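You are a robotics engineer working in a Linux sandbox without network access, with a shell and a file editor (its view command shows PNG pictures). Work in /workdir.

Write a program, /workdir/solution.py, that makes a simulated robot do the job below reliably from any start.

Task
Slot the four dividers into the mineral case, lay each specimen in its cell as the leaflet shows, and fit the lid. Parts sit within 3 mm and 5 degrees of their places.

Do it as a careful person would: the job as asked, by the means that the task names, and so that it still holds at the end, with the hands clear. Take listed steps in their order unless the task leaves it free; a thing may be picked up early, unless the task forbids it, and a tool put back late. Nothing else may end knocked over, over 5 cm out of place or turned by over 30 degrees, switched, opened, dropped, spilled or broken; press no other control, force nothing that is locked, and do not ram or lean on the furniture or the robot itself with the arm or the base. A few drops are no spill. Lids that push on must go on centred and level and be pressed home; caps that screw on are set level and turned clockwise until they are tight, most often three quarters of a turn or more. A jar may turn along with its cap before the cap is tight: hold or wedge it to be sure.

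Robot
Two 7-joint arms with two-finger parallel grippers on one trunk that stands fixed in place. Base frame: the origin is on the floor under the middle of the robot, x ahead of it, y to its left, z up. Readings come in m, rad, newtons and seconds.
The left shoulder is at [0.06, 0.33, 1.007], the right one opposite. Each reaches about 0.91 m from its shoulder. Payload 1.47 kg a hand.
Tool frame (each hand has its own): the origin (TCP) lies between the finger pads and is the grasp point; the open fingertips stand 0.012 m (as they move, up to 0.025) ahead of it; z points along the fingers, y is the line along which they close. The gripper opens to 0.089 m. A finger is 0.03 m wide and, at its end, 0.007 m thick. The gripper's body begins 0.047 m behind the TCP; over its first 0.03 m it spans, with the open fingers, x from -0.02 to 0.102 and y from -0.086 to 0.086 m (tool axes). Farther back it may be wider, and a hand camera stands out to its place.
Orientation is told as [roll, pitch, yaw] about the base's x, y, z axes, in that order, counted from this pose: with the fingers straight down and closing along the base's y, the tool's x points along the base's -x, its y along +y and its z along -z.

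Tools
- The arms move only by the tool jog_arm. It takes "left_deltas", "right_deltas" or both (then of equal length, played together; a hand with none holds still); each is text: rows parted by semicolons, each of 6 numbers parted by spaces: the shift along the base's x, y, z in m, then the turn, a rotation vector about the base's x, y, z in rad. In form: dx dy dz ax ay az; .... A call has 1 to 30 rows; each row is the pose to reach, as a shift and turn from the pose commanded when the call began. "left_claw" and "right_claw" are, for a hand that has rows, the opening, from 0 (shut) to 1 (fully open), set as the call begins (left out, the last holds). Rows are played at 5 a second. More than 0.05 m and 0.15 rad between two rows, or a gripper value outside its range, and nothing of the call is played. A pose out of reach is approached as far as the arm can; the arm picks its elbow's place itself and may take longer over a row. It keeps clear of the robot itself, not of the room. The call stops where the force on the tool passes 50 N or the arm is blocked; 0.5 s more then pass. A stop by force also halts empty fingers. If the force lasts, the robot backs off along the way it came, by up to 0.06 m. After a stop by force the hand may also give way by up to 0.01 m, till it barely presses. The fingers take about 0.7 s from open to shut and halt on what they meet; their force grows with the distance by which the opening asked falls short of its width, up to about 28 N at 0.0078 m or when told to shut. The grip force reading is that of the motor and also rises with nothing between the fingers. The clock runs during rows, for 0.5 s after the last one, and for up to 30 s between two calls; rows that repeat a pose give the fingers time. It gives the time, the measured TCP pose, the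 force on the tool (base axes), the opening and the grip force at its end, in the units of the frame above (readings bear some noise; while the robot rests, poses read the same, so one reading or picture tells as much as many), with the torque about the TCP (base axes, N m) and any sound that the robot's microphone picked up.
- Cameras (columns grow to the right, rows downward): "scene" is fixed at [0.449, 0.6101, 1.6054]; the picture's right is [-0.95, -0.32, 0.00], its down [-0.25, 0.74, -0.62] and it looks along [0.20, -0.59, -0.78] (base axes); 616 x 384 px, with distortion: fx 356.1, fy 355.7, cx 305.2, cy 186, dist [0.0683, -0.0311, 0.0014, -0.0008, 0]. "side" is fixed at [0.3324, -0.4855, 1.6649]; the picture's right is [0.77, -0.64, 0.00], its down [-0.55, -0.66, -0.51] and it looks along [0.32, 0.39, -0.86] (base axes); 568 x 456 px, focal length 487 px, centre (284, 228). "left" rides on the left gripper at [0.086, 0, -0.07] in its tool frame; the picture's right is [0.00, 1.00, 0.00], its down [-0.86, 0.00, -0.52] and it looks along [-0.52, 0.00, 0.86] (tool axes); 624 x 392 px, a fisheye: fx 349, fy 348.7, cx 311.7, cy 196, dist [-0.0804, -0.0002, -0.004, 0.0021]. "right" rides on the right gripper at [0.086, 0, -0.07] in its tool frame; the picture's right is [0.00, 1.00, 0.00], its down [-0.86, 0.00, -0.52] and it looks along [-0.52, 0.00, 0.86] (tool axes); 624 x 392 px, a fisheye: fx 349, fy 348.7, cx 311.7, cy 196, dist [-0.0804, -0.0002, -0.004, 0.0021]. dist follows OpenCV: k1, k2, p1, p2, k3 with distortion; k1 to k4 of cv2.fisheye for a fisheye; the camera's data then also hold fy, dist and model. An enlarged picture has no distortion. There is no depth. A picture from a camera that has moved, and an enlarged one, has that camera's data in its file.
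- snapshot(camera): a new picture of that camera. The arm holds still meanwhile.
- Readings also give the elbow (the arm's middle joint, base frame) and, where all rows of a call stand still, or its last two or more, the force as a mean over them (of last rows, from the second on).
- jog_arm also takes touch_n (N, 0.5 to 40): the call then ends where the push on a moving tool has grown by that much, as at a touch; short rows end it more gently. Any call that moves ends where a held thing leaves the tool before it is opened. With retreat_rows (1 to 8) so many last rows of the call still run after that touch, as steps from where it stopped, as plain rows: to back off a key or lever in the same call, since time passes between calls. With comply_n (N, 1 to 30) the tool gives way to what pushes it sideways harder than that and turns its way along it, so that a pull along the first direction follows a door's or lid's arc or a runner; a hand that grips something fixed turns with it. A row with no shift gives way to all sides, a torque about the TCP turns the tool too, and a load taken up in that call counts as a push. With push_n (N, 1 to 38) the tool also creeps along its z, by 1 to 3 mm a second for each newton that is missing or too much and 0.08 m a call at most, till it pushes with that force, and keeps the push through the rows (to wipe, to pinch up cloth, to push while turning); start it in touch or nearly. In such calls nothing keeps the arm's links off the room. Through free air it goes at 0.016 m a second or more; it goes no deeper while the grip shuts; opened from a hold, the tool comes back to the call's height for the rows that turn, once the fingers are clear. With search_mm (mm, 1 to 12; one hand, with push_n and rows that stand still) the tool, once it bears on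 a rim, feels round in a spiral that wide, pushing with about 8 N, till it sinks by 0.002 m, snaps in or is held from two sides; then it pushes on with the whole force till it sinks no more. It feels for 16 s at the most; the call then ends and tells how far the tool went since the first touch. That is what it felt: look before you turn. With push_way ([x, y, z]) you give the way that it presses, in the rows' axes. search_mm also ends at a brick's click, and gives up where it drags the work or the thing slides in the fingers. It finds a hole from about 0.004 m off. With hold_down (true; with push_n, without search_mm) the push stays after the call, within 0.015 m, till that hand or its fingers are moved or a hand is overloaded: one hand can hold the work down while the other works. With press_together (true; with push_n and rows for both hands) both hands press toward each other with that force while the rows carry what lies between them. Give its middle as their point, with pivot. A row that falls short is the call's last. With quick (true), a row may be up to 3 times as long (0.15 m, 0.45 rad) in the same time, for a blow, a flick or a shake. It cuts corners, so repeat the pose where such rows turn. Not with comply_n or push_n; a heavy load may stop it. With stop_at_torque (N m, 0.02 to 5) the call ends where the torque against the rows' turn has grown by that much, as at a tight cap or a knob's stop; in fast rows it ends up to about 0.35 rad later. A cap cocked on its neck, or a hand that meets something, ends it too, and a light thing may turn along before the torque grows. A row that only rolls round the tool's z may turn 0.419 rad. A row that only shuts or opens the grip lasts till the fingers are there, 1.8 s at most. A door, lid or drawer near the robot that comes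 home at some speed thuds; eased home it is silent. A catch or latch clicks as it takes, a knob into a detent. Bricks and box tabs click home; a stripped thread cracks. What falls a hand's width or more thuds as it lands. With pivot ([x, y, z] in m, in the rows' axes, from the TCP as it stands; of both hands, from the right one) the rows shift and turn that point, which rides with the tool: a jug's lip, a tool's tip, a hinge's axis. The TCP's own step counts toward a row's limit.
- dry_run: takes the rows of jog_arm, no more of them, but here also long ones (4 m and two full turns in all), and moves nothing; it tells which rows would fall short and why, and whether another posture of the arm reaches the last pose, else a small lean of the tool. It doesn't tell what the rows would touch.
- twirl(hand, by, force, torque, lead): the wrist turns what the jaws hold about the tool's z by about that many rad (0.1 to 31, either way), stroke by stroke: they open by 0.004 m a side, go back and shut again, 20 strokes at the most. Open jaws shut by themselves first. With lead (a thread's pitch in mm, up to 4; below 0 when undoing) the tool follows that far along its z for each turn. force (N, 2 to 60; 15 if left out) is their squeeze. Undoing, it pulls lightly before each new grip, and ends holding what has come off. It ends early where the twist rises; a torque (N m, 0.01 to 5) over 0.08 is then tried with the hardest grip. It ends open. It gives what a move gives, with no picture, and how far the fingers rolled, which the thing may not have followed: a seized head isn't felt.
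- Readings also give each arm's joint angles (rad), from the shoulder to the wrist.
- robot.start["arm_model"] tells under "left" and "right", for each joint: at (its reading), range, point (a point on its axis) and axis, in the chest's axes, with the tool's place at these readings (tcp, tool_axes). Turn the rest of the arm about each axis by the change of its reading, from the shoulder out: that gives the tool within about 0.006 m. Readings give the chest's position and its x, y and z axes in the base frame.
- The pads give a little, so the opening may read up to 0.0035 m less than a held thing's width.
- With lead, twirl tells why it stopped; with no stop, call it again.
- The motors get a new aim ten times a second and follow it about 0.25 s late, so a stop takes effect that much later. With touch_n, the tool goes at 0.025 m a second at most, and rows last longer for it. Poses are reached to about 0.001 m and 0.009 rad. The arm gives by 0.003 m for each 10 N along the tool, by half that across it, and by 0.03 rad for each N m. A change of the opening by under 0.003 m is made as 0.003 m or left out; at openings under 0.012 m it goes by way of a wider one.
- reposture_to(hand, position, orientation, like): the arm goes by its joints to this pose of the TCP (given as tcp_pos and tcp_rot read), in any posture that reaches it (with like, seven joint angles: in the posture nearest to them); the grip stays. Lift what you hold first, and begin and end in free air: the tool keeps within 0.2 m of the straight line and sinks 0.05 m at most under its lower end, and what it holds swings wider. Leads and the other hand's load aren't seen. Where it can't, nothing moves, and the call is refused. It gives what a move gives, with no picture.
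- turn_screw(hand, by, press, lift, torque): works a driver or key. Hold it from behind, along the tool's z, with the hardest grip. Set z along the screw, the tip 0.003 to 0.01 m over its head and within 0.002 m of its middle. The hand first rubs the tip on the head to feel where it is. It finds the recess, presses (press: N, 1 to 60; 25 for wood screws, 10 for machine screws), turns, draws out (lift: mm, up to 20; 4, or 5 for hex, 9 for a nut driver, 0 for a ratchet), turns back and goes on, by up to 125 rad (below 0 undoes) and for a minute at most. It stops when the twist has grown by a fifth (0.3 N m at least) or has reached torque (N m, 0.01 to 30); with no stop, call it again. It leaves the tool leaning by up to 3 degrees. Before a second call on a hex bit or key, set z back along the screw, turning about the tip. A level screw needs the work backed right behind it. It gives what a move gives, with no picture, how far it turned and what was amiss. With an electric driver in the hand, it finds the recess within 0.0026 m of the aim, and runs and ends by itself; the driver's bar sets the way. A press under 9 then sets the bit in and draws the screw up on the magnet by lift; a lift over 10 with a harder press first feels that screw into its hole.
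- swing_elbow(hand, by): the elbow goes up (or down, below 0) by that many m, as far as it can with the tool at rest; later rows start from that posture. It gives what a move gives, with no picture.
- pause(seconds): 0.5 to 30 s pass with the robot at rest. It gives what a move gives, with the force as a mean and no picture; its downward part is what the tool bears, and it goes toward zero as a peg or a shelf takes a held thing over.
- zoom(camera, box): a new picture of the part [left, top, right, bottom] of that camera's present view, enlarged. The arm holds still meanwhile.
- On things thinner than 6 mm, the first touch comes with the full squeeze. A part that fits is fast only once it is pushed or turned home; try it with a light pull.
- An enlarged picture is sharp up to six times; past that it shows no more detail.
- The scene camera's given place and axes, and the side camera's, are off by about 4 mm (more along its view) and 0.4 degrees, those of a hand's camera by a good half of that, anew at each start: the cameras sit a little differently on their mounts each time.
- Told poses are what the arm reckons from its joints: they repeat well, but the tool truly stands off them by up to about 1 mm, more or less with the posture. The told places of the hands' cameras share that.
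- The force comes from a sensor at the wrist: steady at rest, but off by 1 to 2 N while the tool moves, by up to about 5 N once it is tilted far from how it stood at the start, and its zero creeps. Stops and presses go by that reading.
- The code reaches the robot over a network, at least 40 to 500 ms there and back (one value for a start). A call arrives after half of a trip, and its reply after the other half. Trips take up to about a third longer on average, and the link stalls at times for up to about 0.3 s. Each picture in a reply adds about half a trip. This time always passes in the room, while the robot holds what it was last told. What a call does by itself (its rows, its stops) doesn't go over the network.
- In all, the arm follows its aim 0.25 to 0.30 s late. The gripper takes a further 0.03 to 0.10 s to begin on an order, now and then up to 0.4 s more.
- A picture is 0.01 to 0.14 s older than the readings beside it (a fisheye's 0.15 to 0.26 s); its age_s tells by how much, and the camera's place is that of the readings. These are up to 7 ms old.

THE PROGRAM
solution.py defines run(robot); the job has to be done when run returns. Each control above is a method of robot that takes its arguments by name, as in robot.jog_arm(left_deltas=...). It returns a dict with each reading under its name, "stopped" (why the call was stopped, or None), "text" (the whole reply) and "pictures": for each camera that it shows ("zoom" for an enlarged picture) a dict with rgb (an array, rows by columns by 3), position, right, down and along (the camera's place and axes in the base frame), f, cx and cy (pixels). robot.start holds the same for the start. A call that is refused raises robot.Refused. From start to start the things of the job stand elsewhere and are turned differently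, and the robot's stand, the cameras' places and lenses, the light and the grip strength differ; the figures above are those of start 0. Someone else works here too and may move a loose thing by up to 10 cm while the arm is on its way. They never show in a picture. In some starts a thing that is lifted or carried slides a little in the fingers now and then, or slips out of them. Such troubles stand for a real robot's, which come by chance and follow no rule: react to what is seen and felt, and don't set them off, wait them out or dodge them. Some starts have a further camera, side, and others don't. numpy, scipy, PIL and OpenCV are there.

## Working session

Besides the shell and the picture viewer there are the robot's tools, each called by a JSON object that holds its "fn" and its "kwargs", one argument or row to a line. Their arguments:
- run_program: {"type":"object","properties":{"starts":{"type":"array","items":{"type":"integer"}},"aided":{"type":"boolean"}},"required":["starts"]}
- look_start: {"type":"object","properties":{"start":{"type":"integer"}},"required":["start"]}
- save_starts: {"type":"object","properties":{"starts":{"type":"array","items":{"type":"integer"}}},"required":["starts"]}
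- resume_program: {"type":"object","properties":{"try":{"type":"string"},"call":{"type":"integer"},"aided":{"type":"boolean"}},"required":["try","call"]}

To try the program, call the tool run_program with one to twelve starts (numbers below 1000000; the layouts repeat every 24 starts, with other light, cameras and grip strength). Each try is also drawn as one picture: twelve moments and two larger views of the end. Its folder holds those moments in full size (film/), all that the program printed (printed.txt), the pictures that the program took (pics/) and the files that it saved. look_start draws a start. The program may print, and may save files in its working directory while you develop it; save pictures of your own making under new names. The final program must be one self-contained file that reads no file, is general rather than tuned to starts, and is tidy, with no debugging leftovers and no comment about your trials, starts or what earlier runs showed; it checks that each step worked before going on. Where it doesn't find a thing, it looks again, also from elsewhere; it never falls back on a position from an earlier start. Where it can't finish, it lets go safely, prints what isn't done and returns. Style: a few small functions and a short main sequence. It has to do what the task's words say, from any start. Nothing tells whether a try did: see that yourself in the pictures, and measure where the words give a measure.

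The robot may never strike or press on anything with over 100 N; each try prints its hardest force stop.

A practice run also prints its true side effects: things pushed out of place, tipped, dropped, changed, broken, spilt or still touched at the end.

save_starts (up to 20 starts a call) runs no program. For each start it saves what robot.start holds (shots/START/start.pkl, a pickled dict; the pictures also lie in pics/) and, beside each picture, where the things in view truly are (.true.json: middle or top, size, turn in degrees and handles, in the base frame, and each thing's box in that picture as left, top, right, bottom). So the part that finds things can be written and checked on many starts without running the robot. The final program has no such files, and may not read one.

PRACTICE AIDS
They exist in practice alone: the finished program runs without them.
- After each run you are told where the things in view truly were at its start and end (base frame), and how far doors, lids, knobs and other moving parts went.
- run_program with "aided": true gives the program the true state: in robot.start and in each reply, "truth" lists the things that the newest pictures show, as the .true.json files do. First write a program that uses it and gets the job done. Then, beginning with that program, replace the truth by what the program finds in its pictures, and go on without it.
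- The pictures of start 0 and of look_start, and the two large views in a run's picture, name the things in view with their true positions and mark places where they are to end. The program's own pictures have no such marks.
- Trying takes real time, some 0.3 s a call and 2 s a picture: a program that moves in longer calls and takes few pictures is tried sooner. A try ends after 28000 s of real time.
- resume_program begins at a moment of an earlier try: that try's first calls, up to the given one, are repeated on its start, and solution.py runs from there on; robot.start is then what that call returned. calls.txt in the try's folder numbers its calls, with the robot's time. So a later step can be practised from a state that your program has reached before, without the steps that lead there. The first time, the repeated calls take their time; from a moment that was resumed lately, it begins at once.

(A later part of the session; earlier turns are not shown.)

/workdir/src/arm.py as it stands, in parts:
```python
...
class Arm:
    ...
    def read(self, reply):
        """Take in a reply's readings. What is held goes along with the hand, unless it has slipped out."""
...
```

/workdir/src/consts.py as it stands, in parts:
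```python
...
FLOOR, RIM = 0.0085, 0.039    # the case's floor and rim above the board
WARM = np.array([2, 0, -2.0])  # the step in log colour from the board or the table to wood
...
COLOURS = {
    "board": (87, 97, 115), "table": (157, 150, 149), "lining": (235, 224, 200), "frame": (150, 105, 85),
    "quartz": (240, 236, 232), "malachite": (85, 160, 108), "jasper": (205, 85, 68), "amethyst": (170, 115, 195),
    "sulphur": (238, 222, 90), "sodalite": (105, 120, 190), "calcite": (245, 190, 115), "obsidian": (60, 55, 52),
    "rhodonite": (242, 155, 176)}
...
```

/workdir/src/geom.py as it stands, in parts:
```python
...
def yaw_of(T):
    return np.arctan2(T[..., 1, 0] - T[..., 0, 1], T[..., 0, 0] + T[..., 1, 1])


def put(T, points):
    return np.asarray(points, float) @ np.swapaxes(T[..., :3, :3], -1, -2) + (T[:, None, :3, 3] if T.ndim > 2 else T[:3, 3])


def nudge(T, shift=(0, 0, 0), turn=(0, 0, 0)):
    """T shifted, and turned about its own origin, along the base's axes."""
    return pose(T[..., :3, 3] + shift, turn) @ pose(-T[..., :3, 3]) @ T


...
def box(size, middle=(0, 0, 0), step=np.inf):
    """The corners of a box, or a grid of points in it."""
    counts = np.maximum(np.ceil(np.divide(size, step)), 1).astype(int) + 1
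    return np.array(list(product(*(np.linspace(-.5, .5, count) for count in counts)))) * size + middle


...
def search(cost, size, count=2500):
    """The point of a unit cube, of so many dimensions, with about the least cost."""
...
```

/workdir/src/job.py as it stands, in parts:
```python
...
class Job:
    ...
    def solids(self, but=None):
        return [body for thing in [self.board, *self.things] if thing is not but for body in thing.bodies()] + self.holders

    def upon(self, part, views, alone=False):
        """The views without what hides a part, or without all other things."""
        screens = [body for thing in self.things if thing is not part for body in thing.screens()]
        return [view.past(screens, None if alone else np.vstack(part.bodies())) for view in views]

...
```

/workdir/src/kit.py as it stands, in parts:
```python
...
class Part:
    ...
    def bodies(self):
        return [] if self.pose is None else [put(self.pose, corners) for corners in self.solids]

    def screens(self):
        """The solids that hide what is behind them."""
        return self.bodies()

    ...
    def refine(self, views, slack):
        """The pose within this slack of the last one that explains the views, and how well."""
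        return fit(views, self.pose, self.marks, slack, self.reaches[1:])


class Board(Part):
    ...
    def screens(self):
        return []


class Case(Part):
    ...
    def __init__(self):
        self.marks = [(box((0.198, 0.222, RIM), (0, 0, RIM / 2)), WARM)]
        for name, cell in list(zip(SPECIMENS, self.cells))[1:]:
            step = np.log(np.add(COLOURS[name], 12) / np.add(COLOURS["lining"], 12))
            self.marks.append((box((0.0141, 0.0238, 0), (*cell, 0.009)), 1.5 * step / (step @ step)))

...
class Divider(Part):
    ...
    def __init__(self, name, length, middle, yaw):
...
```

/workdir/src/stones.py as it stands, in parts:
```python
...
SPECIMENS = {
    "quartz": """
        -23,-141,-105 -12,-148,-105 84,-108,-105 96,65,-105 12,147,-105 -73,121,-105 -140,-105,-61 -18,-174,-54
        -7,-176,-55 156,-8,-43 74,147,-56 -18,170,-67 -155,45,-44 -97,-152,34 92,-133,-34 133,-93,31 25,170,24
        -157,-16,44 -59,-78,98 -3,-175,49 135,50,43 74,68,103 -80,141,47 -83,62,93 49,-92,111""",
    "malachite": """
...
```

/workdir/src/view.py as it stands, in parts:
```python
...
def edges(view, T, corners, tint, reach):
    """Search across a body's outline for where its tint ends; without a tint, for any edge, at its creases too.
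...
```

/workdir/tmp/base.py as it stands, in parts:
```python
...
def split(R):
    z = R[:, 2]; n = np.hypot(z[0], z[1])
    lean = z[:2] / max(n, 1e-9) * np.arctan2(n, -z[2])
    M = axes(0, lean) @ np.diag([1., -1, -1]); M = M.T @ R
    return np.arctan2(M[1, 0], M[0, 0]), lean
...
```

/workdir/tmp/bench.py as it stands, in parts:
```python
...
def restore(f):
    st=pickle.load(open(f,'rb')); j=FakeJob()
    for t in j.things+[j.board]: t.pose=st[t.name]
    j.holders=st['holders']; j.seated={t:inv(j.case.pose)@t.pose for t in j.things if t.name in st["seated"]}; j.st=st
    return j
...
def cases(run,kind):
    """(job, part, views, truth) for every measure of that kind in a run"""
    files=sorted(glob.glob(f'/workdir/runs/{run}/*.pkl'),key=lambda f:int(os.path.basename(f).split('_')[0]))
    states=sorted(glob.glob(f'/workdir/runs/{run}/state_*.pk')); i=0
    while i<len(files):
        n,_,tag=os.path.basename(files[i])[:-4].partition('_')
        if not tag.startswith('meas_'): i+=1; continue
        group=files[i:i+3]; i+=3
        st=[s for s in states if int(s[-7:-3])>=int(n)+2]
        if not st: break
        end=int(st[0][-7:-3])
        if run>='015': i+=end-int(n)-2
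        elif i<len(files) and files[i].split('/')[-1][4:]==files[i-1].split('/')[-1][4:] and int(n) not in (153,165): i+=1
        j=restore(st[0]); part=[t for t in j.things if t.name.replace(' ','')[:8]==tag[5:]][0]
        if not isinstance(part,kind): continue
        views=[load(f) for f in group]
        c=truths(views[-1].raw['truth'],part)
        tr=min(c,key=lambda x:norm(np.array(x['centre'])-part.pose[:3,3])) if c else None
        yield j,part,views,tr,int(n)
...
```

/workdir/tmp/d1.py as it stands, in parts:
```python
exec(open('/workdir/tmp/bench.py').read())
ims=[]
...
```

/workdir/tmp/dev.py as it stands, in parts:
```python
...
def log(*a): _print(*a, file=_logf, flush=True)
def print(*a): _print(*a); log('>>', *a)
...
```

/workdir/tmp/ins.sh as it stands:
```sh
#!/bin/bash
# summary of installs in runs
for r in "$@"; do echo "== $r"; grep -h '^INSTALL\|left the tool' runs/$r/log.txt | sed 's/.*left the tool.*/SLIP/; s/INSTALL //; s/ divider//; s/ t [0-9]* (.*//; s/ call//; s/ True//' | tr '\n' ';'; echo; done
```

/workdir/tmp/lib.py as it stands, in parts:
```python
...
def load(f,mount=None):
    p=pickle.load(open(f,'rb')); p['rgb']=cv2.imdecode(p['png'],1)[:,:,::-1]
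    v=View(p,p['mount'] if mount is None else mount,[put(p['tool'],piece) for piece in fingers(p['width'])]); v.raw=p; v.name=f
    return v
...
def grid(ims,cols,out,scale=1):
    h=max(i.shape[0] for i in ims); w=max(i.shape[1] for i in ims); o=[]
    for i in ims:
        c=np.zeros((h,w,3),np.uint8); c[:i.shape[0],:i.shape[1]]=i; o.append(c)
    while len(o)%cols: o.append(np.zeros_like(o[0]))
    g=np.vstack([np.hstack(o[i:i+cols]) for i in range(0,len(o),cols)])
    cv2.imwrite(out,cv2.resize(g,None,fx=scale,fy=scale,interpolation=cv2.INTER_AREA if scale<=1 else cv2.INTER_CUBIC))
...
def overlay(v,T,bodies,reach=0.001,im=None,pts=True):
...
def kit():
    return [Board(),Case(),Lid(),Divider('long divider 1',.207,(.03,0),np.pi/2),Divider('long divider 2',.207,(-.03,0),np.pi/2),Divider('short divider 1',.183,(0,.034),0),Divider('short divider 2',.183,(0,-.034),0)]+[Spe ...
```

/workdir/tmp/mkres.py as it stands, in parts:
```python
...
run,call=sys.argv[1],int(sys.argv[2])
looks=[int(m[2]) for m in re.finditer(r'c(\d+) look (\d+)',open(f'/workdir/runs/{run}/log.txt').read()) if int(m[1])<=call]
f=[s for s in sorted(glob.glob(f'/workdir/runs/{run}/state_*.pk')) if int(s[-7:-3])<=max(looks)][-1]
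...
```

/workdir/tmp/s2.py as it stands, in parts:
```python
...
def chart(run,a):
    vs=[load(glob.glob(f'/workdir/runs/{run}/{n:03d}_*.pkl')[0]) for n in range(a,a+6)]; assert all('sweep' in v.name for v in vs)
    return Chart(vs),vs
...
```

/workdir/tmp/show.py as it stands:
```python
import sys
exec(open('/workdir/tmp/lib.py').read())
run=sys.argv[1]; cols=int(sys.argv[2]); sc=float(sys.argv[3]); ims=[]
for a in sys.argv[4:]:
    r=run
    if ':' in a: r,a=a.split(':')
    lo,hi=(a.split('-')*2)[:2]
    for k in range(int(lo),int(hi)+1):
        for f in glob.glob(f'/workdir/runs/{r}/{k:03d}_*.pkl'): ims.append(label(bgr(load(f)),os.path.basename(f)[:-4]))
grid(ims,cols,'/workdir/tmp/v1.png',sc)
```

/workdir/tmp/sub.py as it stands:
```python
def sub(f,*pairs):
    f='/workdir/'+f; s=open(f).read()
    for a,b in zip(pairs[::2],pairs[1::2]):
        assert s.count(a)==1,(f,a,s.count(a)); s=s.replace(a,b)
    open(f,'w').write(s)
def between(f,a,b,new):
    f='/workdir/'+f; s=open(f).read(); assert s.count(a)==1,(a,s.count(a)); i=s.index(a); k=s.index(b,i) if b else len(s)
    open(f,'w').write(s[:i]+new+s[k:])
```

View /workdir/runs/017_start2/film.png

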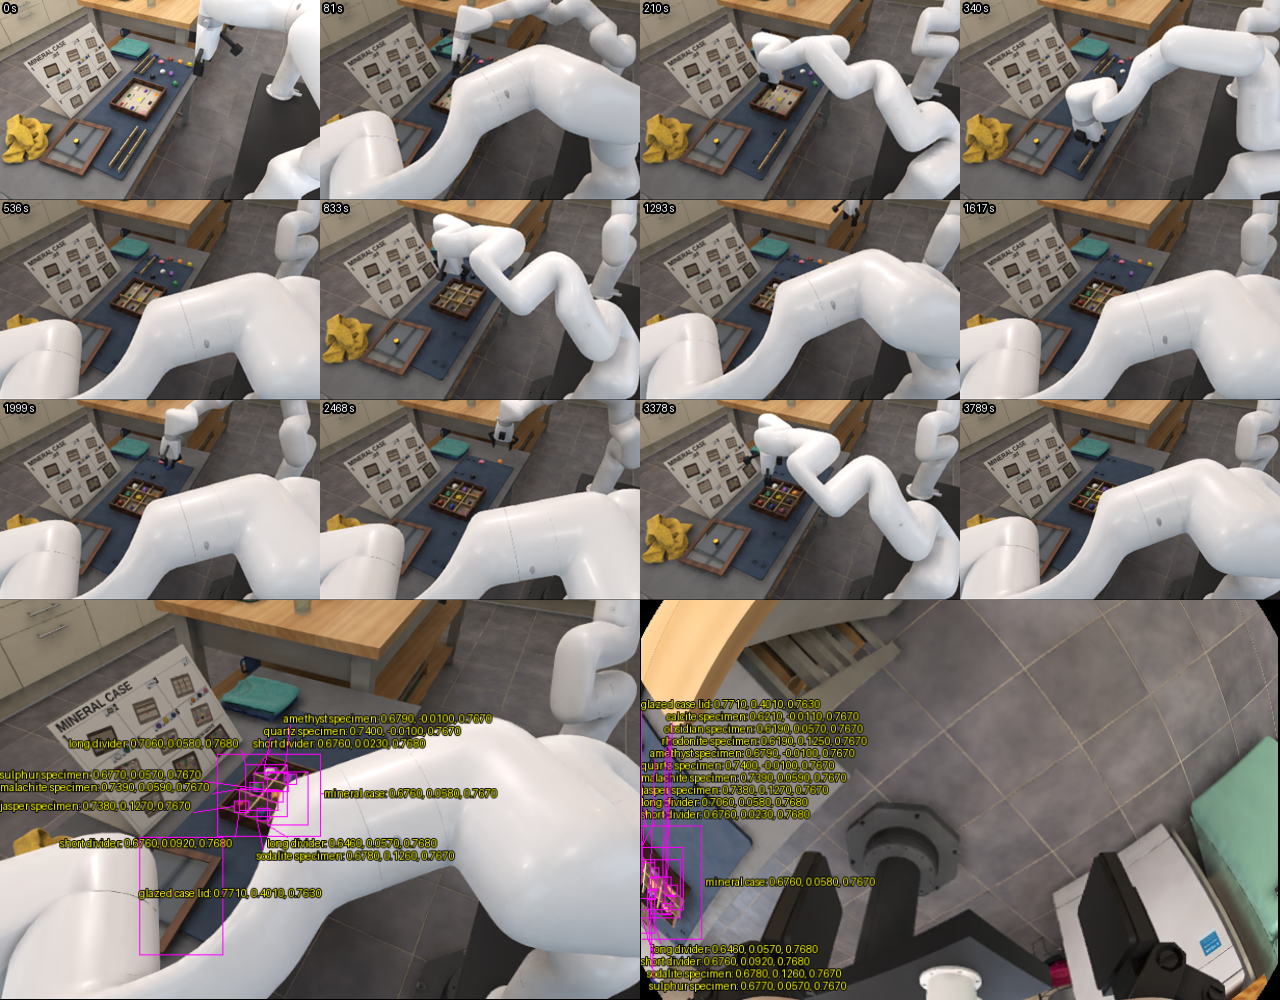

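```bash
cd /workdir && tmp/ins.sh 017_start2 017_start4 017_start5 017_start6; grep -n "^INSTALL\|^ROUTE\|^TAKE\|^CARRY\|^MEASURE\|PUTDOWN\|^SIGHT\|feel" runs/017_start2/log.txt | tail -60 | cut -c1-220
```

```text
== 017_start2
far long 90;near long 125;left short 160;right short 278;quartz 310;malachite 440;jasper 495;amethyst 527;sulphur 614;sodalite 763;calcite 797;obsidian 827;rhodonite 910;lid False 1190;
== 017_start4
far long 74;SLIP;near long False 236;
== 017_start5
far long 75;near long 114;left short 206;right short 261;quartz 295;SLIP;malachite False 471;
== 017_start6
far long 74;near long 113;left short 151;right short 190;quartz 240;malachite 374;jasper 425;amethyst 456;sulphur 485;sodalite 537;calcite 570;obsidian 599;rhodonite 628;SLIP;SLIP;lid False 891;
1433:TAKE lid True width 22.0 (20.0) (0s)
1439:SIGHT lid False [674.3  57.5 815.9] yaw 0.6 tilt 0.2 TRUE [0.675, 0.058, 0.821] yaw 181.0 tilt 0 (0s)
1444:  feel 2N left 3.6 (0s)
1447:PUTDOWN (1s)
1448:CARRY lid off [ 96.8 337.  -36.3] mm [-2.4  2.   5.8] deg (1s)
1457:MEASURE lid True [768.4 395.5 758.2] yaw 6.4 tilt 3.0 TRUE [0.769, 0.396, 0.763] yaw 186.0 tilt 3  (1s)
1466:MEASURE case True [674.8  57.7 748. ] yaw 0.6 tilt 0.0 TRUE [0.676, 0.058, 0.767] yaw 1.0 tilt 0  (1s)
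1467:ROUTE lid left seat cost 0.3 w 20.0+24.0 take [ 0.35  0.05 -0.01] hold [0.24 0.08 0.02] (1s)
1473:  feel 3N left 0.4 (0s)
1475:TAKE lid True width 21.6 (20.0) (0s)
1481:SIGHT lid False [675.   57.6 816.2] yaw 0.5 tilt 0.3 TRUE [0.676, 0.058, 0.821] yaw 180.0 tilt 0 (0s)
1486:  feel 2N left 3.5 (0s)
1489:PUTDOWN (1s)
1490:CARRY lid off [ 97.1 337.  -36.3] mm [-2.2  2.1  6. ] deg (1s)
1499:MEASURE lid True [768.7 396.3 758.3] yaw 6.6 tilt 3.0 TRUE [0.77, 0.397, 0.763] yaw 187.0 tilt 3  (1s)
1508:MEASURE case True [675.3  57.7 748. ] yaw 0.6 tilt 0.0 TRUE [0.676, 0.058, 0.767] yaw 1.0 tilt 0  (1s)
1509:ROUTE lid left seat cost 0.3 w 20.0+24.0 take [ 0.31  0.05 -0.02] hold [0.2  0.09 0.02] (1s)
1515:  feel 3N left 0.3 (0s)
1517:TAKE lid True width 21.6 (20.0) (0s)
1523:SIGHT lid False [675.   57.7 815.4] yaw 0.5 tilt 0.3 TRUE [0.676, 0.058, 0.82] yaw 181.0 tilt 0 (0s)
1528:  feel 2N left 3.6 (0s)
1531:PUTDOWN (1s)
1532:CARRY lid off [ 97.2 338.  -36.1] mm [-2.3  1.9  6.2] deg (1s)
1541:MEASURE lid True [768.6 397.5 758.7] yaw 7.2 tilt 3.0 TRUE [0.77, 0.398, 0.763] yaw 187.0 tilt 3  (1s)
1550:MEASURE case True [675.2  57.7 748. ] yaw 0.6 tilt 0.0 TRUE [0.676, 0.058, 0.767] yaw 1.0 tilt 0  (1s)
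1551:ROUTE lid left seat cost 0.3 w 20.0+24.0 take [ 0.23  0.05 -0.02] hold [0.11 0.09 0.01] (1s)
1557:  feel 3N left 0.4 (0s)
1559:TAKE lid True width 21.6 (20.0) (0s)
1565:SIGHT lid False [675.3  58.  815.4] yaw 0.7 tilt 0.2 TRUE [0.676, 0.058, 0.82] yaw 181.0 tilt 0 (0s)
1570:  feel 2N left 3.3 (0s)
1573:PUTDOWN (1s)
1574:CARRY lid off [ 97.1 338.9 -36.1] mm [-2.4  1.9  6.8] deg (1s)
1583:MEASURE lid True [768.8 398.7 758.6] yaw 7.4 tilt 3.0 TRUE [0.77, 0.399, 0.763] yaw 187.0 tilt 3  (1s)
1592:MEASURE case True [675.4  57.8 748. ] yaw 0.7 tilt 0.0 TRUE [0.676, 0.058, 0.767] yaw 1.0 tilt 0  (1s)
1593:ROUTE lid left seat cost 0.3 w 20.0+24.0 take [ 0.3   0.05 -0.02] hold [0.18 0.09 0.02] (1s)
1599:  feel 3N left 0.6 (0s)
1601:TAKE lid True width 21.6 (20.0) (0s)
1607:SIGHT lid False [675.2  57.8 815.7] yaw 0.7 tilt 0.3 TRUE [0.676, 0.058, 0.82] yaw 180.0 tilt 0 (0s)
1612:  feel 2N left 3.6 (0s)
1615:PUTDOWN (1s)
1616:CARRY lid off [ 98.1 340.1 -35.9] mm [-2.4  1.8  6.6] deg (1s)
1625:MEASURE lid True [768.9 399.2 758.3] yaw 7.3 tilt 2.9 TRUE [0.77, 0.4, 0.763] yaw 187.0 tilt 3  (1s)
1634:MEASURE case True [675.6  57.6 748. ] yaw 0.7 tilt 0.0 TRUE [0.676, 0.058, 0.767] yaw 1.0 tilt 0  (1s)
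1635:ROUTE lid left seat cost 0.3 w 20.0+24.0 take [ 0.2   0.05 -0.02] hold [0.09 0.09 0.01] (1s)
1641:  feel 3N left 0.5 (0s)
1643:TAKE lid True width 21.6 (20.0) (0s)
1649:SIGHT lid False [676.1  58.1 815.9] yaw 0.6 tilt 0.3 TRUE [0.677, 0.058, 0.82] yaw 180.0 tilt 0 (0s)
1654:  feel 2N left 3.5 (0s)
1657:PUTDOWN (1s)
1658:CARRY lid off [ 98.1 340.4 -36.3] mm [-2.3  2.   6.2] deg (2s)
1667:MEASURE lid True [769.6 399.9 758.6] yaw 6.9 tilt 3.0 TRUE [0.77, 0.4, 0.763] yaw 187.0 tilt 3  (1s)
1676:MEASURE case True [675.5  57.7 748. ] yaw 0.6 tilt 0.0 TRUE [0.676, 0.058, 0.767] yaw 1.0 tilt 0  (1s)
1677:ROUTE lid left seat cost 0.3 w 20.0+24.0 take [ 0.25  0.06 -0.02] hold [0.14 0.09 0.01] (1s)
1683:  feel 3N left 0.5 (0s)
1685:TAKE lid True width 21.6 (20.0) (0s)
1691:SIGHT lid False [675.7  58.3 816.1] yaw 0.8 tilt 0.1 TRUE [0.676, 0.058, 0.82] yaw 181.0 tilt 0 (0s)
1696:  feel 2N left 3.7 (0s)
1699:PUTDOWN (1s)
1700:CARRY lid off [ 98.3 341.2 -35.6] mm [-2.2  2.   6.5] deg (1s)
1701:INSTALL lid False call 1190 t 3784 (45s)
```

```bash
cd /workdir && sed -n 1425,1447p runs/017_start2/log.txt | cut -c1-250; ls runs/017_start2 | grep -n "sight" | tail -4
```

```text
ROUTE lid left seat cost 0.3 w 20.0+24.0 take [ 0.15  0.05 -0.03] hold [0.05 0.08 0.  ] (1s)
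   c1005 t3217 l 15 [0.7652 0.3973 0.8362] [ 0.15  0.05 -0.03] err [-0.1  0.3  0.1] [-2. -1. -2.] F [-0.2, -0.1, 0.0] w 0.0436 0.0 q [-0.4  1.1  0.6  0.9 -0.5  1.2  0.2]   
   c1006 look 325 take_lid
  refine lid [767.9 395.  758.4] yaw 6.3 tilt 3.0 support 0.85 d [-0.2  0.1  0.3] [ 0.  0. -0.] (0s)
   c1007 t3219 l 2 [0.7655 0.3971 0.8265] [ 0.15  0.05 -0.03] err [-0.2  0.1 -0.5] [-2. -1. -1.] F [-0.5, 0.1, 0.0] w 0.0436 0.0 q [-0.4  1.1  0.6  0.9 -0.5  1.2  0.2]   
   c1008 t3223 l 15 [0.7674 0.396  0.7866] [ 0.15  0.05 -0.03] err [ 0.3 -0.6 -0.2] [-0. -1. -1.] F [-0.5, -0.1, -0.2] w 0.0436 0.1 q [-0.4  1.1  0.6  0.9 -0.5  1.1  0.2] {'touch_n': 3.0}  
  feel 3N left 0.7 (0s)
   c1009 t3224 l 2 [0.7675 0.3958 0.7865] [ 0.15  0.05 -0.03] err [ 0.2 -0.1  0.2] [-0. -0. -1.] F [-0.4, 0.4, -0.5] w 0.022 28.2 q [-0.4  1.1  0.6  0.9 -0.5  1.1  0.2]   
TAKE lid True width 22.0 (20.0) (0s)
  aim off [ 0. -0.  0.] gap 10.0 (0s)
   c1010 t3230 l 26 [0.6735 0.0574 0.8443] [0.05 0.08 0.  ] err [-0.5  0.1 -0.1] [-1. -3.  0.] F [-0.3, 0.2, -2.2] w 0.022 28.0 q [ 0.   0.9  0.6  1.3 -0.6  1.1  0.8]   
   c1011 look 326 sight
   c1012 look 327 sight
  refine case [674.8  57.4 748. ] yaw 0.6 tilt 0.0 support 0.00 d [0. 0. 0.] [0. 0. 0.] (0s)
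SIGHT lid False [674.3  57.5 815.9] yaw 0.6 tilt 0.2 TRUE [0.675, 0.058, 0.821] yaw 181.0 tilt 0 (0s)
  aim off [-0.  0.  0.] gap 10.0 (0s)
   c1013 t3238 l 23 [0.7679 0.3959 0.8521] [ 0.15  0.05 -0.03] err [ 0.   0.4 -0.2] [4. 3. 1.] F [-0.7, 0.2, -2.3] w 0.022 28.2 q [-0.4  1.1  0.6  0.9 -0.5  1.3  0.2]   
   c1014 t3239 l 2 [0.7679 0.3959 0.8401] [ 0.15  0.05 -0.03] err [ 0.7 -0.1  0.1] [4. 1. 1.] F [-0.2, 0.1, -2.5] w 0.022 27.5 q [-0.4  1.1  0.6  0.9 -0.5  1.3  0.2]   
   c1016 t3250 l 47 [0.7679 0.3959 0.7834] [ 0.15  0.05 -0.03] err [0.  0.5 3.6] [-3. -2.  0.] F [-0.3, 0.3, -2.3] w 0.022 27.7 q [-0.4  1.1  0.6  0.9 -0.5  1.1  0.3] {'touch_n': 2.0} SHORT ["stopped in row 16 (left hand): the force on the tool chang
  feel 2N left 3.6 (0s)
   c1017 t3251 l 2 [0.7679 0.3961 0.7871] [ 0.15  0.05 -0.03] err [ 0.   0.3 -0.1] [-4. -2.  0.] F [-0.3, 0.3, -0.2] w 0.0337 0.1 q [-0.4  1.1  0.6  0.9 -0.5  1.1  0.3]   
   c1018 t3254 l 10 [0.7654 0.3976 0.837 ] [ 0.15  0.05 -0.03] err [ 0.2  0.3 -0.2] [-3. -1.  0.] F [-0.5, 0.2, 0.1] w 0.0337 0.1 q [-0.4  1.1  0.6  0.9 -0.5  1.2  0.2]   
PUTDOWN (1s)
371:371_sight.pkl
372:372_sight.pkl
380:380_sight.pkl
381:381_sight.pkl
```

```bash
cd /workdir && python3 tmp/show.py 017_start2 2 0.7 326-327 && echo ok
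```

```text
ok
```

View /workdir/tmp/v1.png

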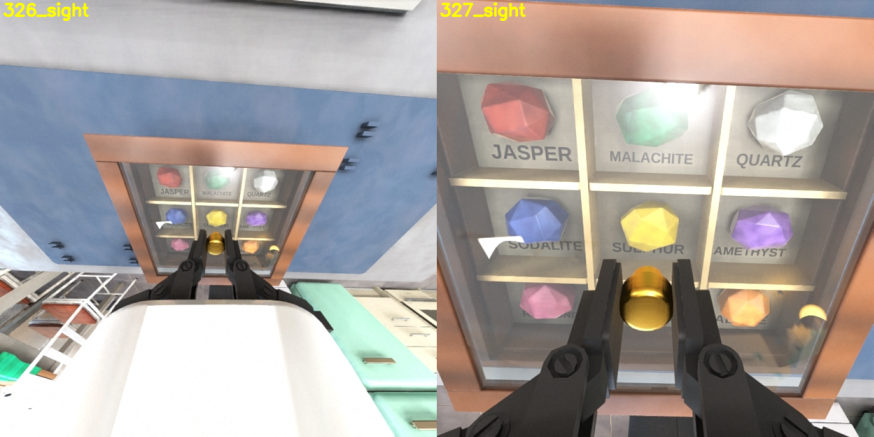

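```bash
cd /workdir && mkdir -p old/src4 && cp src/*.py old/src4/ && cat > tmp/e20.py <<'EOF'
exec(open('/workdir/tmp/sub.py').read())
between('src/kit.py', '''    def __init__(self):
        self.marks = [(box((0.198, 0.222, RIM)''', '''    def screens(self):
        return self.bodies()[:-1]''', '''    def __init__(self):
        self.signs = {"walls": (box((0.198, 0.222, RIM), (0, 0, RIM / 2)), WARM)}
        self.marks = self.signs.values()
        for name, cell in zip(SPECIMENS, self.cells):
            self.show(name, box((0.0141, 0.0238, 0), (*cell, 0.009)))

    def show(self, name, corners):
        """Use what stands out from the lining in a cell as a mark: first its label, later its specimen."""
        step = np.log(np.add(COLOURS[name], 12) / np.add(COLOURS["lining"], 12))
        if norm(step) > 0.3:
            self.signs[name] = (corners, 1.5 * step / (step @ step))

''')
EOF
python3 tmp/e20.py; sed -n 62,90p src/kit.py; cat tmp/sub.py
cat > tmp/c2.py <<'EOF'
exec(open('/workdir/tmp/bench.py').read())
for run in sys.argv[1:]:
    L=open(f'/workdir/runs/{run}/log.txt').read().split('\n')
    states=sorted(glob.glob(f'/workdir/runs/{run}/state_*.pk'))
    for i,l in enumerate(L):
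        if l.startswith('  refine case') and ' look ' in L[i-1] and ' look ' in L[i-2]:
            ns=[int(re.search(r'look (\d+)',L[i-k])[1]) for k in (2,1)]
            st=[s for s in states if int(s[-7:-3])>=ns[1]][0]
            j=restore(st)
            if len(j.seated)<5: continue
            if ns[0]%3 and ns[0]<300: continue
            views=[load(glob.glob(f'/workdir/runs/{run}/{n:03d}_*.pkl')[0]) for n in ns]
            sl=(0.003, 0.003, 0.0003, 0.001, 0.001, 0.01)
            a,sa=j.case.refine(j.upon(j.case,views),sl)
            for p,pl in j.seated.items():
                if isinstance(p,Specimen): j.case.show(p.name,put(pl,p.solids[0]))
            b,sb=j.case.refine(j.upon(j.case,views),sl)
            j.case.pose=nudge(j.case.pose,(0.002,-0.002,0),(0,0,0.01))
            c,sc=j.case.refine(j.upon(j.case,views),sl)
            print(run,ns,len(j.seated),os.path.basename(views[0].name),'old %.2f new %.2f'%(sa,sb),((b-a)[:3,3]*1e3).round(1),'%.2f'%np.degrees(yaw_of(b)-yaw_of(a)),'| pert %.2f'%sc,((c-b)[:3,3]*1e3).round(1))
EOF
python3 tmp/c2.py 017_start2 017_start6
```

```text
    def screens(self):
        return []


class Case(Part):
    name, colours, height = "case", PALE, 0.0
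    cells = list(product((0.06, 0, -0.06), (-0.068, 0, 0.068)))
    stencils = [ring((0.176, 0.2), 0.03, 1) + ring((0.206, 0.23), 0.015, -1)]
    slack = (0.01, 0.01, 0.008, 0.02, 0.02, 0.05)
    solids = frame((0.198, 0.222, RIM), 0.011, (0, 0, RIM / 2)) + [box((0.198, 0.222, FLOOR), (0, 0, FLOOR / 2))]

    def __init__(self):
        self.signs = {"walls": (box((0.198, 0.222, RIM), (0, 0, RIM / 2)), WARM)}
        self.marks = self.signs.values()
        for name, cell in zip(SPECIMENS, self.cells):
            self.show(name, box((0.0141, 0.0238, 0), (*cell, 0.009)))

    def show(self, name, corners):
        """Use what stands out from the lining in a cell as a mark: first its label, later its specimen."""
        step = np.log(np.add(COLOURS[name], 12) / np.add(COLOURS["lining"], 12))
        if norm(step) > 0.3:
            self.signs[name] = (corners, 1.5 * step / (step @ step))

    def screens(self):
        return self.bodies()[:-1]

    def guesses(self, views):
        return [self.pose @ pose(turn=turn * UP) for turn in (0, np.pi)]
def sub(f,*pairs):
    f='/workdir/'+f; s=open(f).read()
    for a,b in zip(pairs[::2],pairs[1::2]):
        assert s.count(a)==1,(f,a,s.count(a)); s=s.replace(a,b)
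    open(f,'w').write(s)
def between(f,a,b,new):
    f='/workdir/'+f; s=open(f).read(); assert s.count(a)==1,(a,s.count(a)); i=s.index(a); k=s.index(b,i) if b else len(s)
    open(f,'w').write(s[:i]+new+s[k:])
017_start2 [108, 109] 5 108_meas_quartz.pkl old 0.89 new 0.89 [0. 0. 0.] 0.00 | pert 0.89 [ 0. -0.  0.]
017_start2 [150, 151] 6 150_sight.pkl old 0.68 new 0.74 [ 0. -0. -0.] -0.01 | pert 0.74 [ 0. -0.  0.]
017_start2 [156, 157] 7 156_meas_jasper.pkl old 0.74 new 0.81 [-0.1  0.  -0. ] 0.01 | pert 0.80 [ 0. -0.  0.]
017_start2 [162, 163] 7 162_sight.pkl old 0.90 new 0.85 [0. 0. 0.] 0.00 | pert 0.85 [ 0.  0. -0.]
017_start2 [168, 169] 8 168_meas_amethyst.pkl old 0.72 new 0.71 [0. 0. 0.] -0.00 | pert 0.71 [-0. -0.  0.]
017_start2 [225, 226] 9 225_sight.pkl old 0.51 new 0.64 [0.7 0.1 0.2] 0.08 | pert 0.64 [ 0. -0.  0.]
017_start2 [231, 232] 9 231_meas_sodalite.pkl old 0.42 new 0.58 [-0.1  0.4 -0.2] 0.14 | pert 0.58 [ 0. -0.  0.]
017_start2 [308, 309] 13 308_sight.pkl old 0.00 new 0.23 [ 0.7  0.  -0. ] 0.19 | pert 0.21 [ 0.3 -0.1  0. ]
017_start2 [317, 318] 13 317_sight.pkl old 0.00 new 0.21 [ 0.7 -0.7 -0. ] 0.18 | pert 0.19 [ 0.4 -0.2  0. ]
017_start2 [326, 327] 13 326_sight.pkl old 0.01 new 0.20 [ 1.  1. -0.] 0.07 | pert 0.18 [ 0.4 -0.1  0. ]
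017_start2 [335, 336] 13 335_sight.pkl old 0.00 new 0.22 [ 0.9  0.  -0. ] 0.24 | pert 0.20 [ 0.4 -0.1  0. ]
017_start2 [344, 345] 13 344_sight.pkl old 0.01 new 0.24 [ 0.4  0.7 -0. ] 0.24 | pert 0.22 [ 0.4 -0.2  0. ]
017_start2 [353, 354] 13 353_sight.pkl old 0.00 new 0.23 [ 0.6  0.5 -0. ] 0.21 | pert 0.21 [ 0.2 -0.1  0. ]
017_start2 [362, 363] 13 362_sight.pkl old 0.00 new 0.21 [ 0.4  0.2 -0. ] 0.16 | pert 0.19 [ 0.5 -0.2  0. ]
017_start2 [371, 372] 13 371_sight.pkl old 0.00 new 0.25 [ 0.4  0.2 -0. ] 0.10 | pert 0.23 [ 0.2 -0.1  0. ]
017_start2 [380, 381] 13 380_sight.pkl old 0.03 new 0.18 [ 0.1  0.9 -0. ] 0.21 | pert 0.17 [ 0.1 -0.1  0. ]
017_start6 [114, 115] 5 114_sight.pkl old 0.71 new 0.71 [0. 0. 0.] 0.00 | pert 0.70 [ 0. -0.  0.]
017_start6 [120, 121] 6 120_meas_malachit.pkl old 0.76 new 0.76 [-0. -0. -0.] -0.00 | pert 0.76 [ 0. -0.  0.]
017_start6 [231, 232] 13 231_sight.pkl old 0.00 new 0.15 [-0.3  0.9 -0. ] -0.03 | pert 0.10 [ 0.5 -1.5  0. ]
017_start6 [240, 241] 13 240_sight.pkl old 0.02 new 0.22 [-1.3  0.1  0. ] 0.12 | pert 0.21 [ 0.1 -0.   0. ]
```

```bash
cd /workdir && cat > tmp/c3.py <<'EOF'
exec(open('/workdir/tmp/bench.py').read())
ims=[]
for run,ns in (('017_start2',(326,327)),('017_start6',(231,232))):
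    states=sorted(glob.glob(f'/workdir/runs/{run}/state_*.pk'))
    j=restore([s for s in states if int(s[-7:-3])>=ns[1]][0])
    views=[load(glob.glob(f'/workdir/runs/{run}/{n:03d}_*.pkl')[0]) for n in ns]
    for p,pl in j.seated.items():
        if isinstance(p,Specimen): j.case.show(p.name,put(pl,p.solids[0]))
    vs=j.upon(j.case,views)
    for v in vs:
        ims.append(overlay(v,j.case.pose,j.case.marks,0.001))
        for n,(c,t) in j.case.signs.items():
            cl=edges(v,j.case.pose,c,t,0.001)[3]; print(n,len(cl),(cl>=0).sum(),(cl>.3).sum(),np.median(cl[cl>=0]).round(2) if (cl>=0).any() else '',end='; ')
        print()
grid(ims,2,'/workdir/tmp/v1.png',0.9)
EOF
python3 tmp/c3.py
```

```text
walls 76 0 0 ; malachite 22 17 0 0.08; jasper 24 18 9 0.29; amethyst 20 11 1 0.0; sulphur 18 9 0 0.06; sodalite 19 11 7 0.38; calcite 17 5 0 0.0; obsidian 15 0 0 ; rhodonite 18 6 0 0.0; 
walls 134 0 0 ; malachite 55 50 4 0.17; jasper 55 46 33 0.39; amethyst 49 49 15 0.14; sulphur 48 48 15 0.19; sodalite 50 50 32 0.37; calcite 44 21 2 0.0; obsidian 44 0 0 ; rhodonite 43 22 0 0.0; 
walls 77 0 0 ; malachite 22 18 5 0.16; jasper 28 28 6 0.21; amethyst 13 0 0 ; sulphur 17 12 0 0.02; sodalite 24 24 8 0.22; calcite 14 0 0 ; obsidian 16 7 0 0.04; rhodonite 22 16 0 0.0; 
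walls 137 0 0 ; malachite 53 47 19 0.25; jasper 63 54 8 0.2; amethyst 41 0 0 ; sulphur 49 46 6 0.1; sodalite 57 57 19 0.21; calcite 38 0 0 ; obsidian 46 35 7 0.14; rhodonite 58 48 5 0.0; 
```

View /workdir/tmp/v1.png

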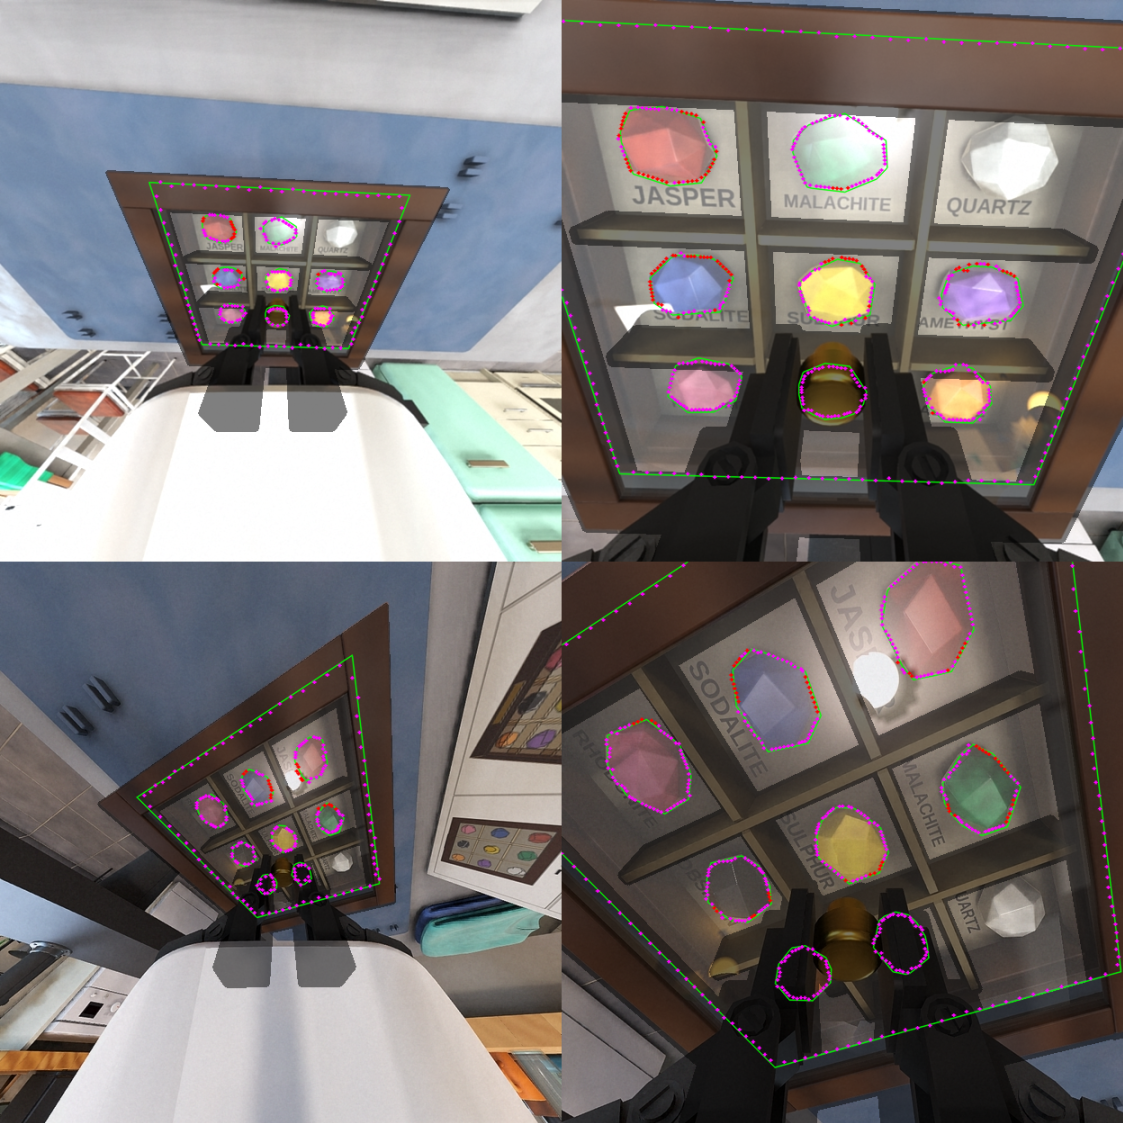

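```bash
cd /workdir && cat > tmp/e21.py <<'EOF'
exec(open('/workdir/tmp/sub.py').read())
sub('src/kit.py','''        step = np.log(np.add(COLOURS[name], 12) / np.add(COLOURS["lining"], 12))
        if norm(step) > 0.3:
            self.signs[name] = (corners, 1.5 * step / (step @ step))
''','''        hue = np.log(np.add(COLOURS[name], 12) / np.add(COLOURS["lining"], 12)) @ (np.eye(3) - 1 / 3)
        if norm(hue) > 0.2:
            self.signs[name] = (corners, 5 * hue / (hue @ hue))
''','stands out from the lining in a cell','stands out from the lining by its hue')
EOF
python3 tmp/e21.py; python3 tmp/c3.py; python3 tmp/c2.py 017_start2 017_start6
```

```text
walls 76 0 0 ; malachite 22 17 17 0.93; jasper 24 18 18 1.0; amethyst 20 11 11 1.0; sulphur 18 9 9 1.0; sodalite 19 11 11 1.0; calcite 17 5 5 1.0; rhodonite 18 6 6 1.0; 
walls 134 0 0 ; malachite 55 50 41 0.57; jasper 55 46 45 1.0; amethyst 49 49 49 1.0; sulphur 48 48 48 1.0; sodalite 50 50 50 1.0; calcite 44 21 21 1.0; rhodonite 43 22 22 1.0; 
walls 77 0 0 ; malachite 22 18 18 1.0; jasper 28 28 27 1.0; amethyst 13 0 0 ; sulphur 17 12 12 1.0; sodalite 24 24 24 1.0; calcite 14 0 0 ; rhodonite 22 16 16 1.0; 
walls 137 0 0 ; malachite 53 47 46 1.0; jasper 63 54 43 0.81; amethyst 41 0 0 ; sulphur 49 46 46 1.0; sodalite 57 57 57 1.0; calcite 38 0 0 ; rhodonite 58 48 48 1.0; 
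017_start2 [108, 109] 5 108_meas_quartz.pkl old 0.88 new 0.88 [0. 0. 0.] 0.00 | pert 0.88 [-0. -0.  0.]
017_start2 [150, 151] 6 150_sight.pkl old 0.69 new 0.75 [ 0. -0.  0.] -0.01 | pert 0.75 [ 0. -0.  0.]
017_start2 [156, 157] 7 156_meas_jasper.pkl old 0.74 new 0.81 [-0.1 -0.  -0.1] 0.01 | pert 0.81 [-0. -0. -0.]
017_start2 [162, 163] 7 162_sight.pkl old 0.90 new 0.87 [0. 0. 0.] 0.00 | pert 0.87 [ 0. -0.  0.]
017_start2 [168, 169] 8 168_meas_amethyst.pkl old 0.70 new 0.80 [0. 0. 0.] -0.02 | pert 0.80 [-0. -0.  0.]
017_start2 [225, 226] 9 225_sight.pkl old 0.47 new 0.69 [ 0.8 -0.  -0. ] 0.07 | pert 0.70 [ 0. -0.  0.]
017_start2 [231, 232] 9 231_meas_sodalite.pkl old 0.38 new 0.62 [-0.2 -0.1 -0.3] 0.04 | pert 0.62 [ 0. -0. -0.]
017_start2 [308, 309] 13 308_sight.pkl old 0.07 new 0.69 [ 0.9  0.2 -0.3] -0.05 | pert 0.67 [ 0.  -0.1 -0. ]
017_start2 [317, 318] 13 317_sight.pkl old 0.08 new 0.62 [ 0.7 -0.3 -0.4] 0.19 | pert 0.60 [ 0.  -0.1 -0. ]
017_start2 [326, 327] 13 326_sight.pkl old 0.11 new 0.63 [ 0.8 -0.  -0.3] 0.12 | pert 0.63 [-0.  -0.1 -0.1]
017_start2 [335, 336] 13 335_sight.pkl old 0.13 new 0.66 [ 2.4  0.7 -0.2] 0.53 | pert 0.66 [ 0. -0.  0.]
017_start2 [344, 345] 13 344_sight.pkl old 0.10 new 0.71 [ 0.7  0.6 -0.2] 0.38 | pert 0.68 [ 0. -0.  0.]
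017_start2 [353, 354] 13 353_sight.pkl old 0.12 new 0.69 [ 0.4 -0.  -0.2] 0.31 | pert 0.67 [ 0. -0.  0.]
017_start2 [362, 363] 13 362_sight.pkl old 0.09 new 0.71 [-0.1  0.2 -0.2] 0.25 | pert 0.69 [ 0. -0.  0.]
017_start2 [371, 372] 13 371_sight.pkl old 0.11 new 0.73 [ 0.5 -0.  -0.3] 0.13 | pert 0.73 [ 0. -0. -0.]
017_start2 [380, 381] 13 380_sight.pkl old 0.07 new 0.54 [ 0.   0.1 -0.3] 0.11 | pert 0.53 [ 0. -0.  0.]
017_start6 [114, 115] 5 114_sight.pkl old 0.71 new 0.71 [0. 0. 0.] 0.00 | pert 0.72 [ 0. -0.  0.]
017_start6 [120, 121] 6 120_meas_malachit.pkl old 0.77 new 0.81 [-0.  0. -0.] 0.00 | pert 0.81 [0. 0. 0.]
017_start6 [231, 232] 13 231_sight.pkl old 0.09 new 0.72 [-0.7  0.3 -0. ] 0.10 | pert 0.72 [-0. -0. -0.]
017_start6 [240, 241] 13 240_sight.pkl old 0.10 new 0.69 [0.1 1.1 0. ] 0.17 | pert 0.69 [ 0. -0. -0.]
```

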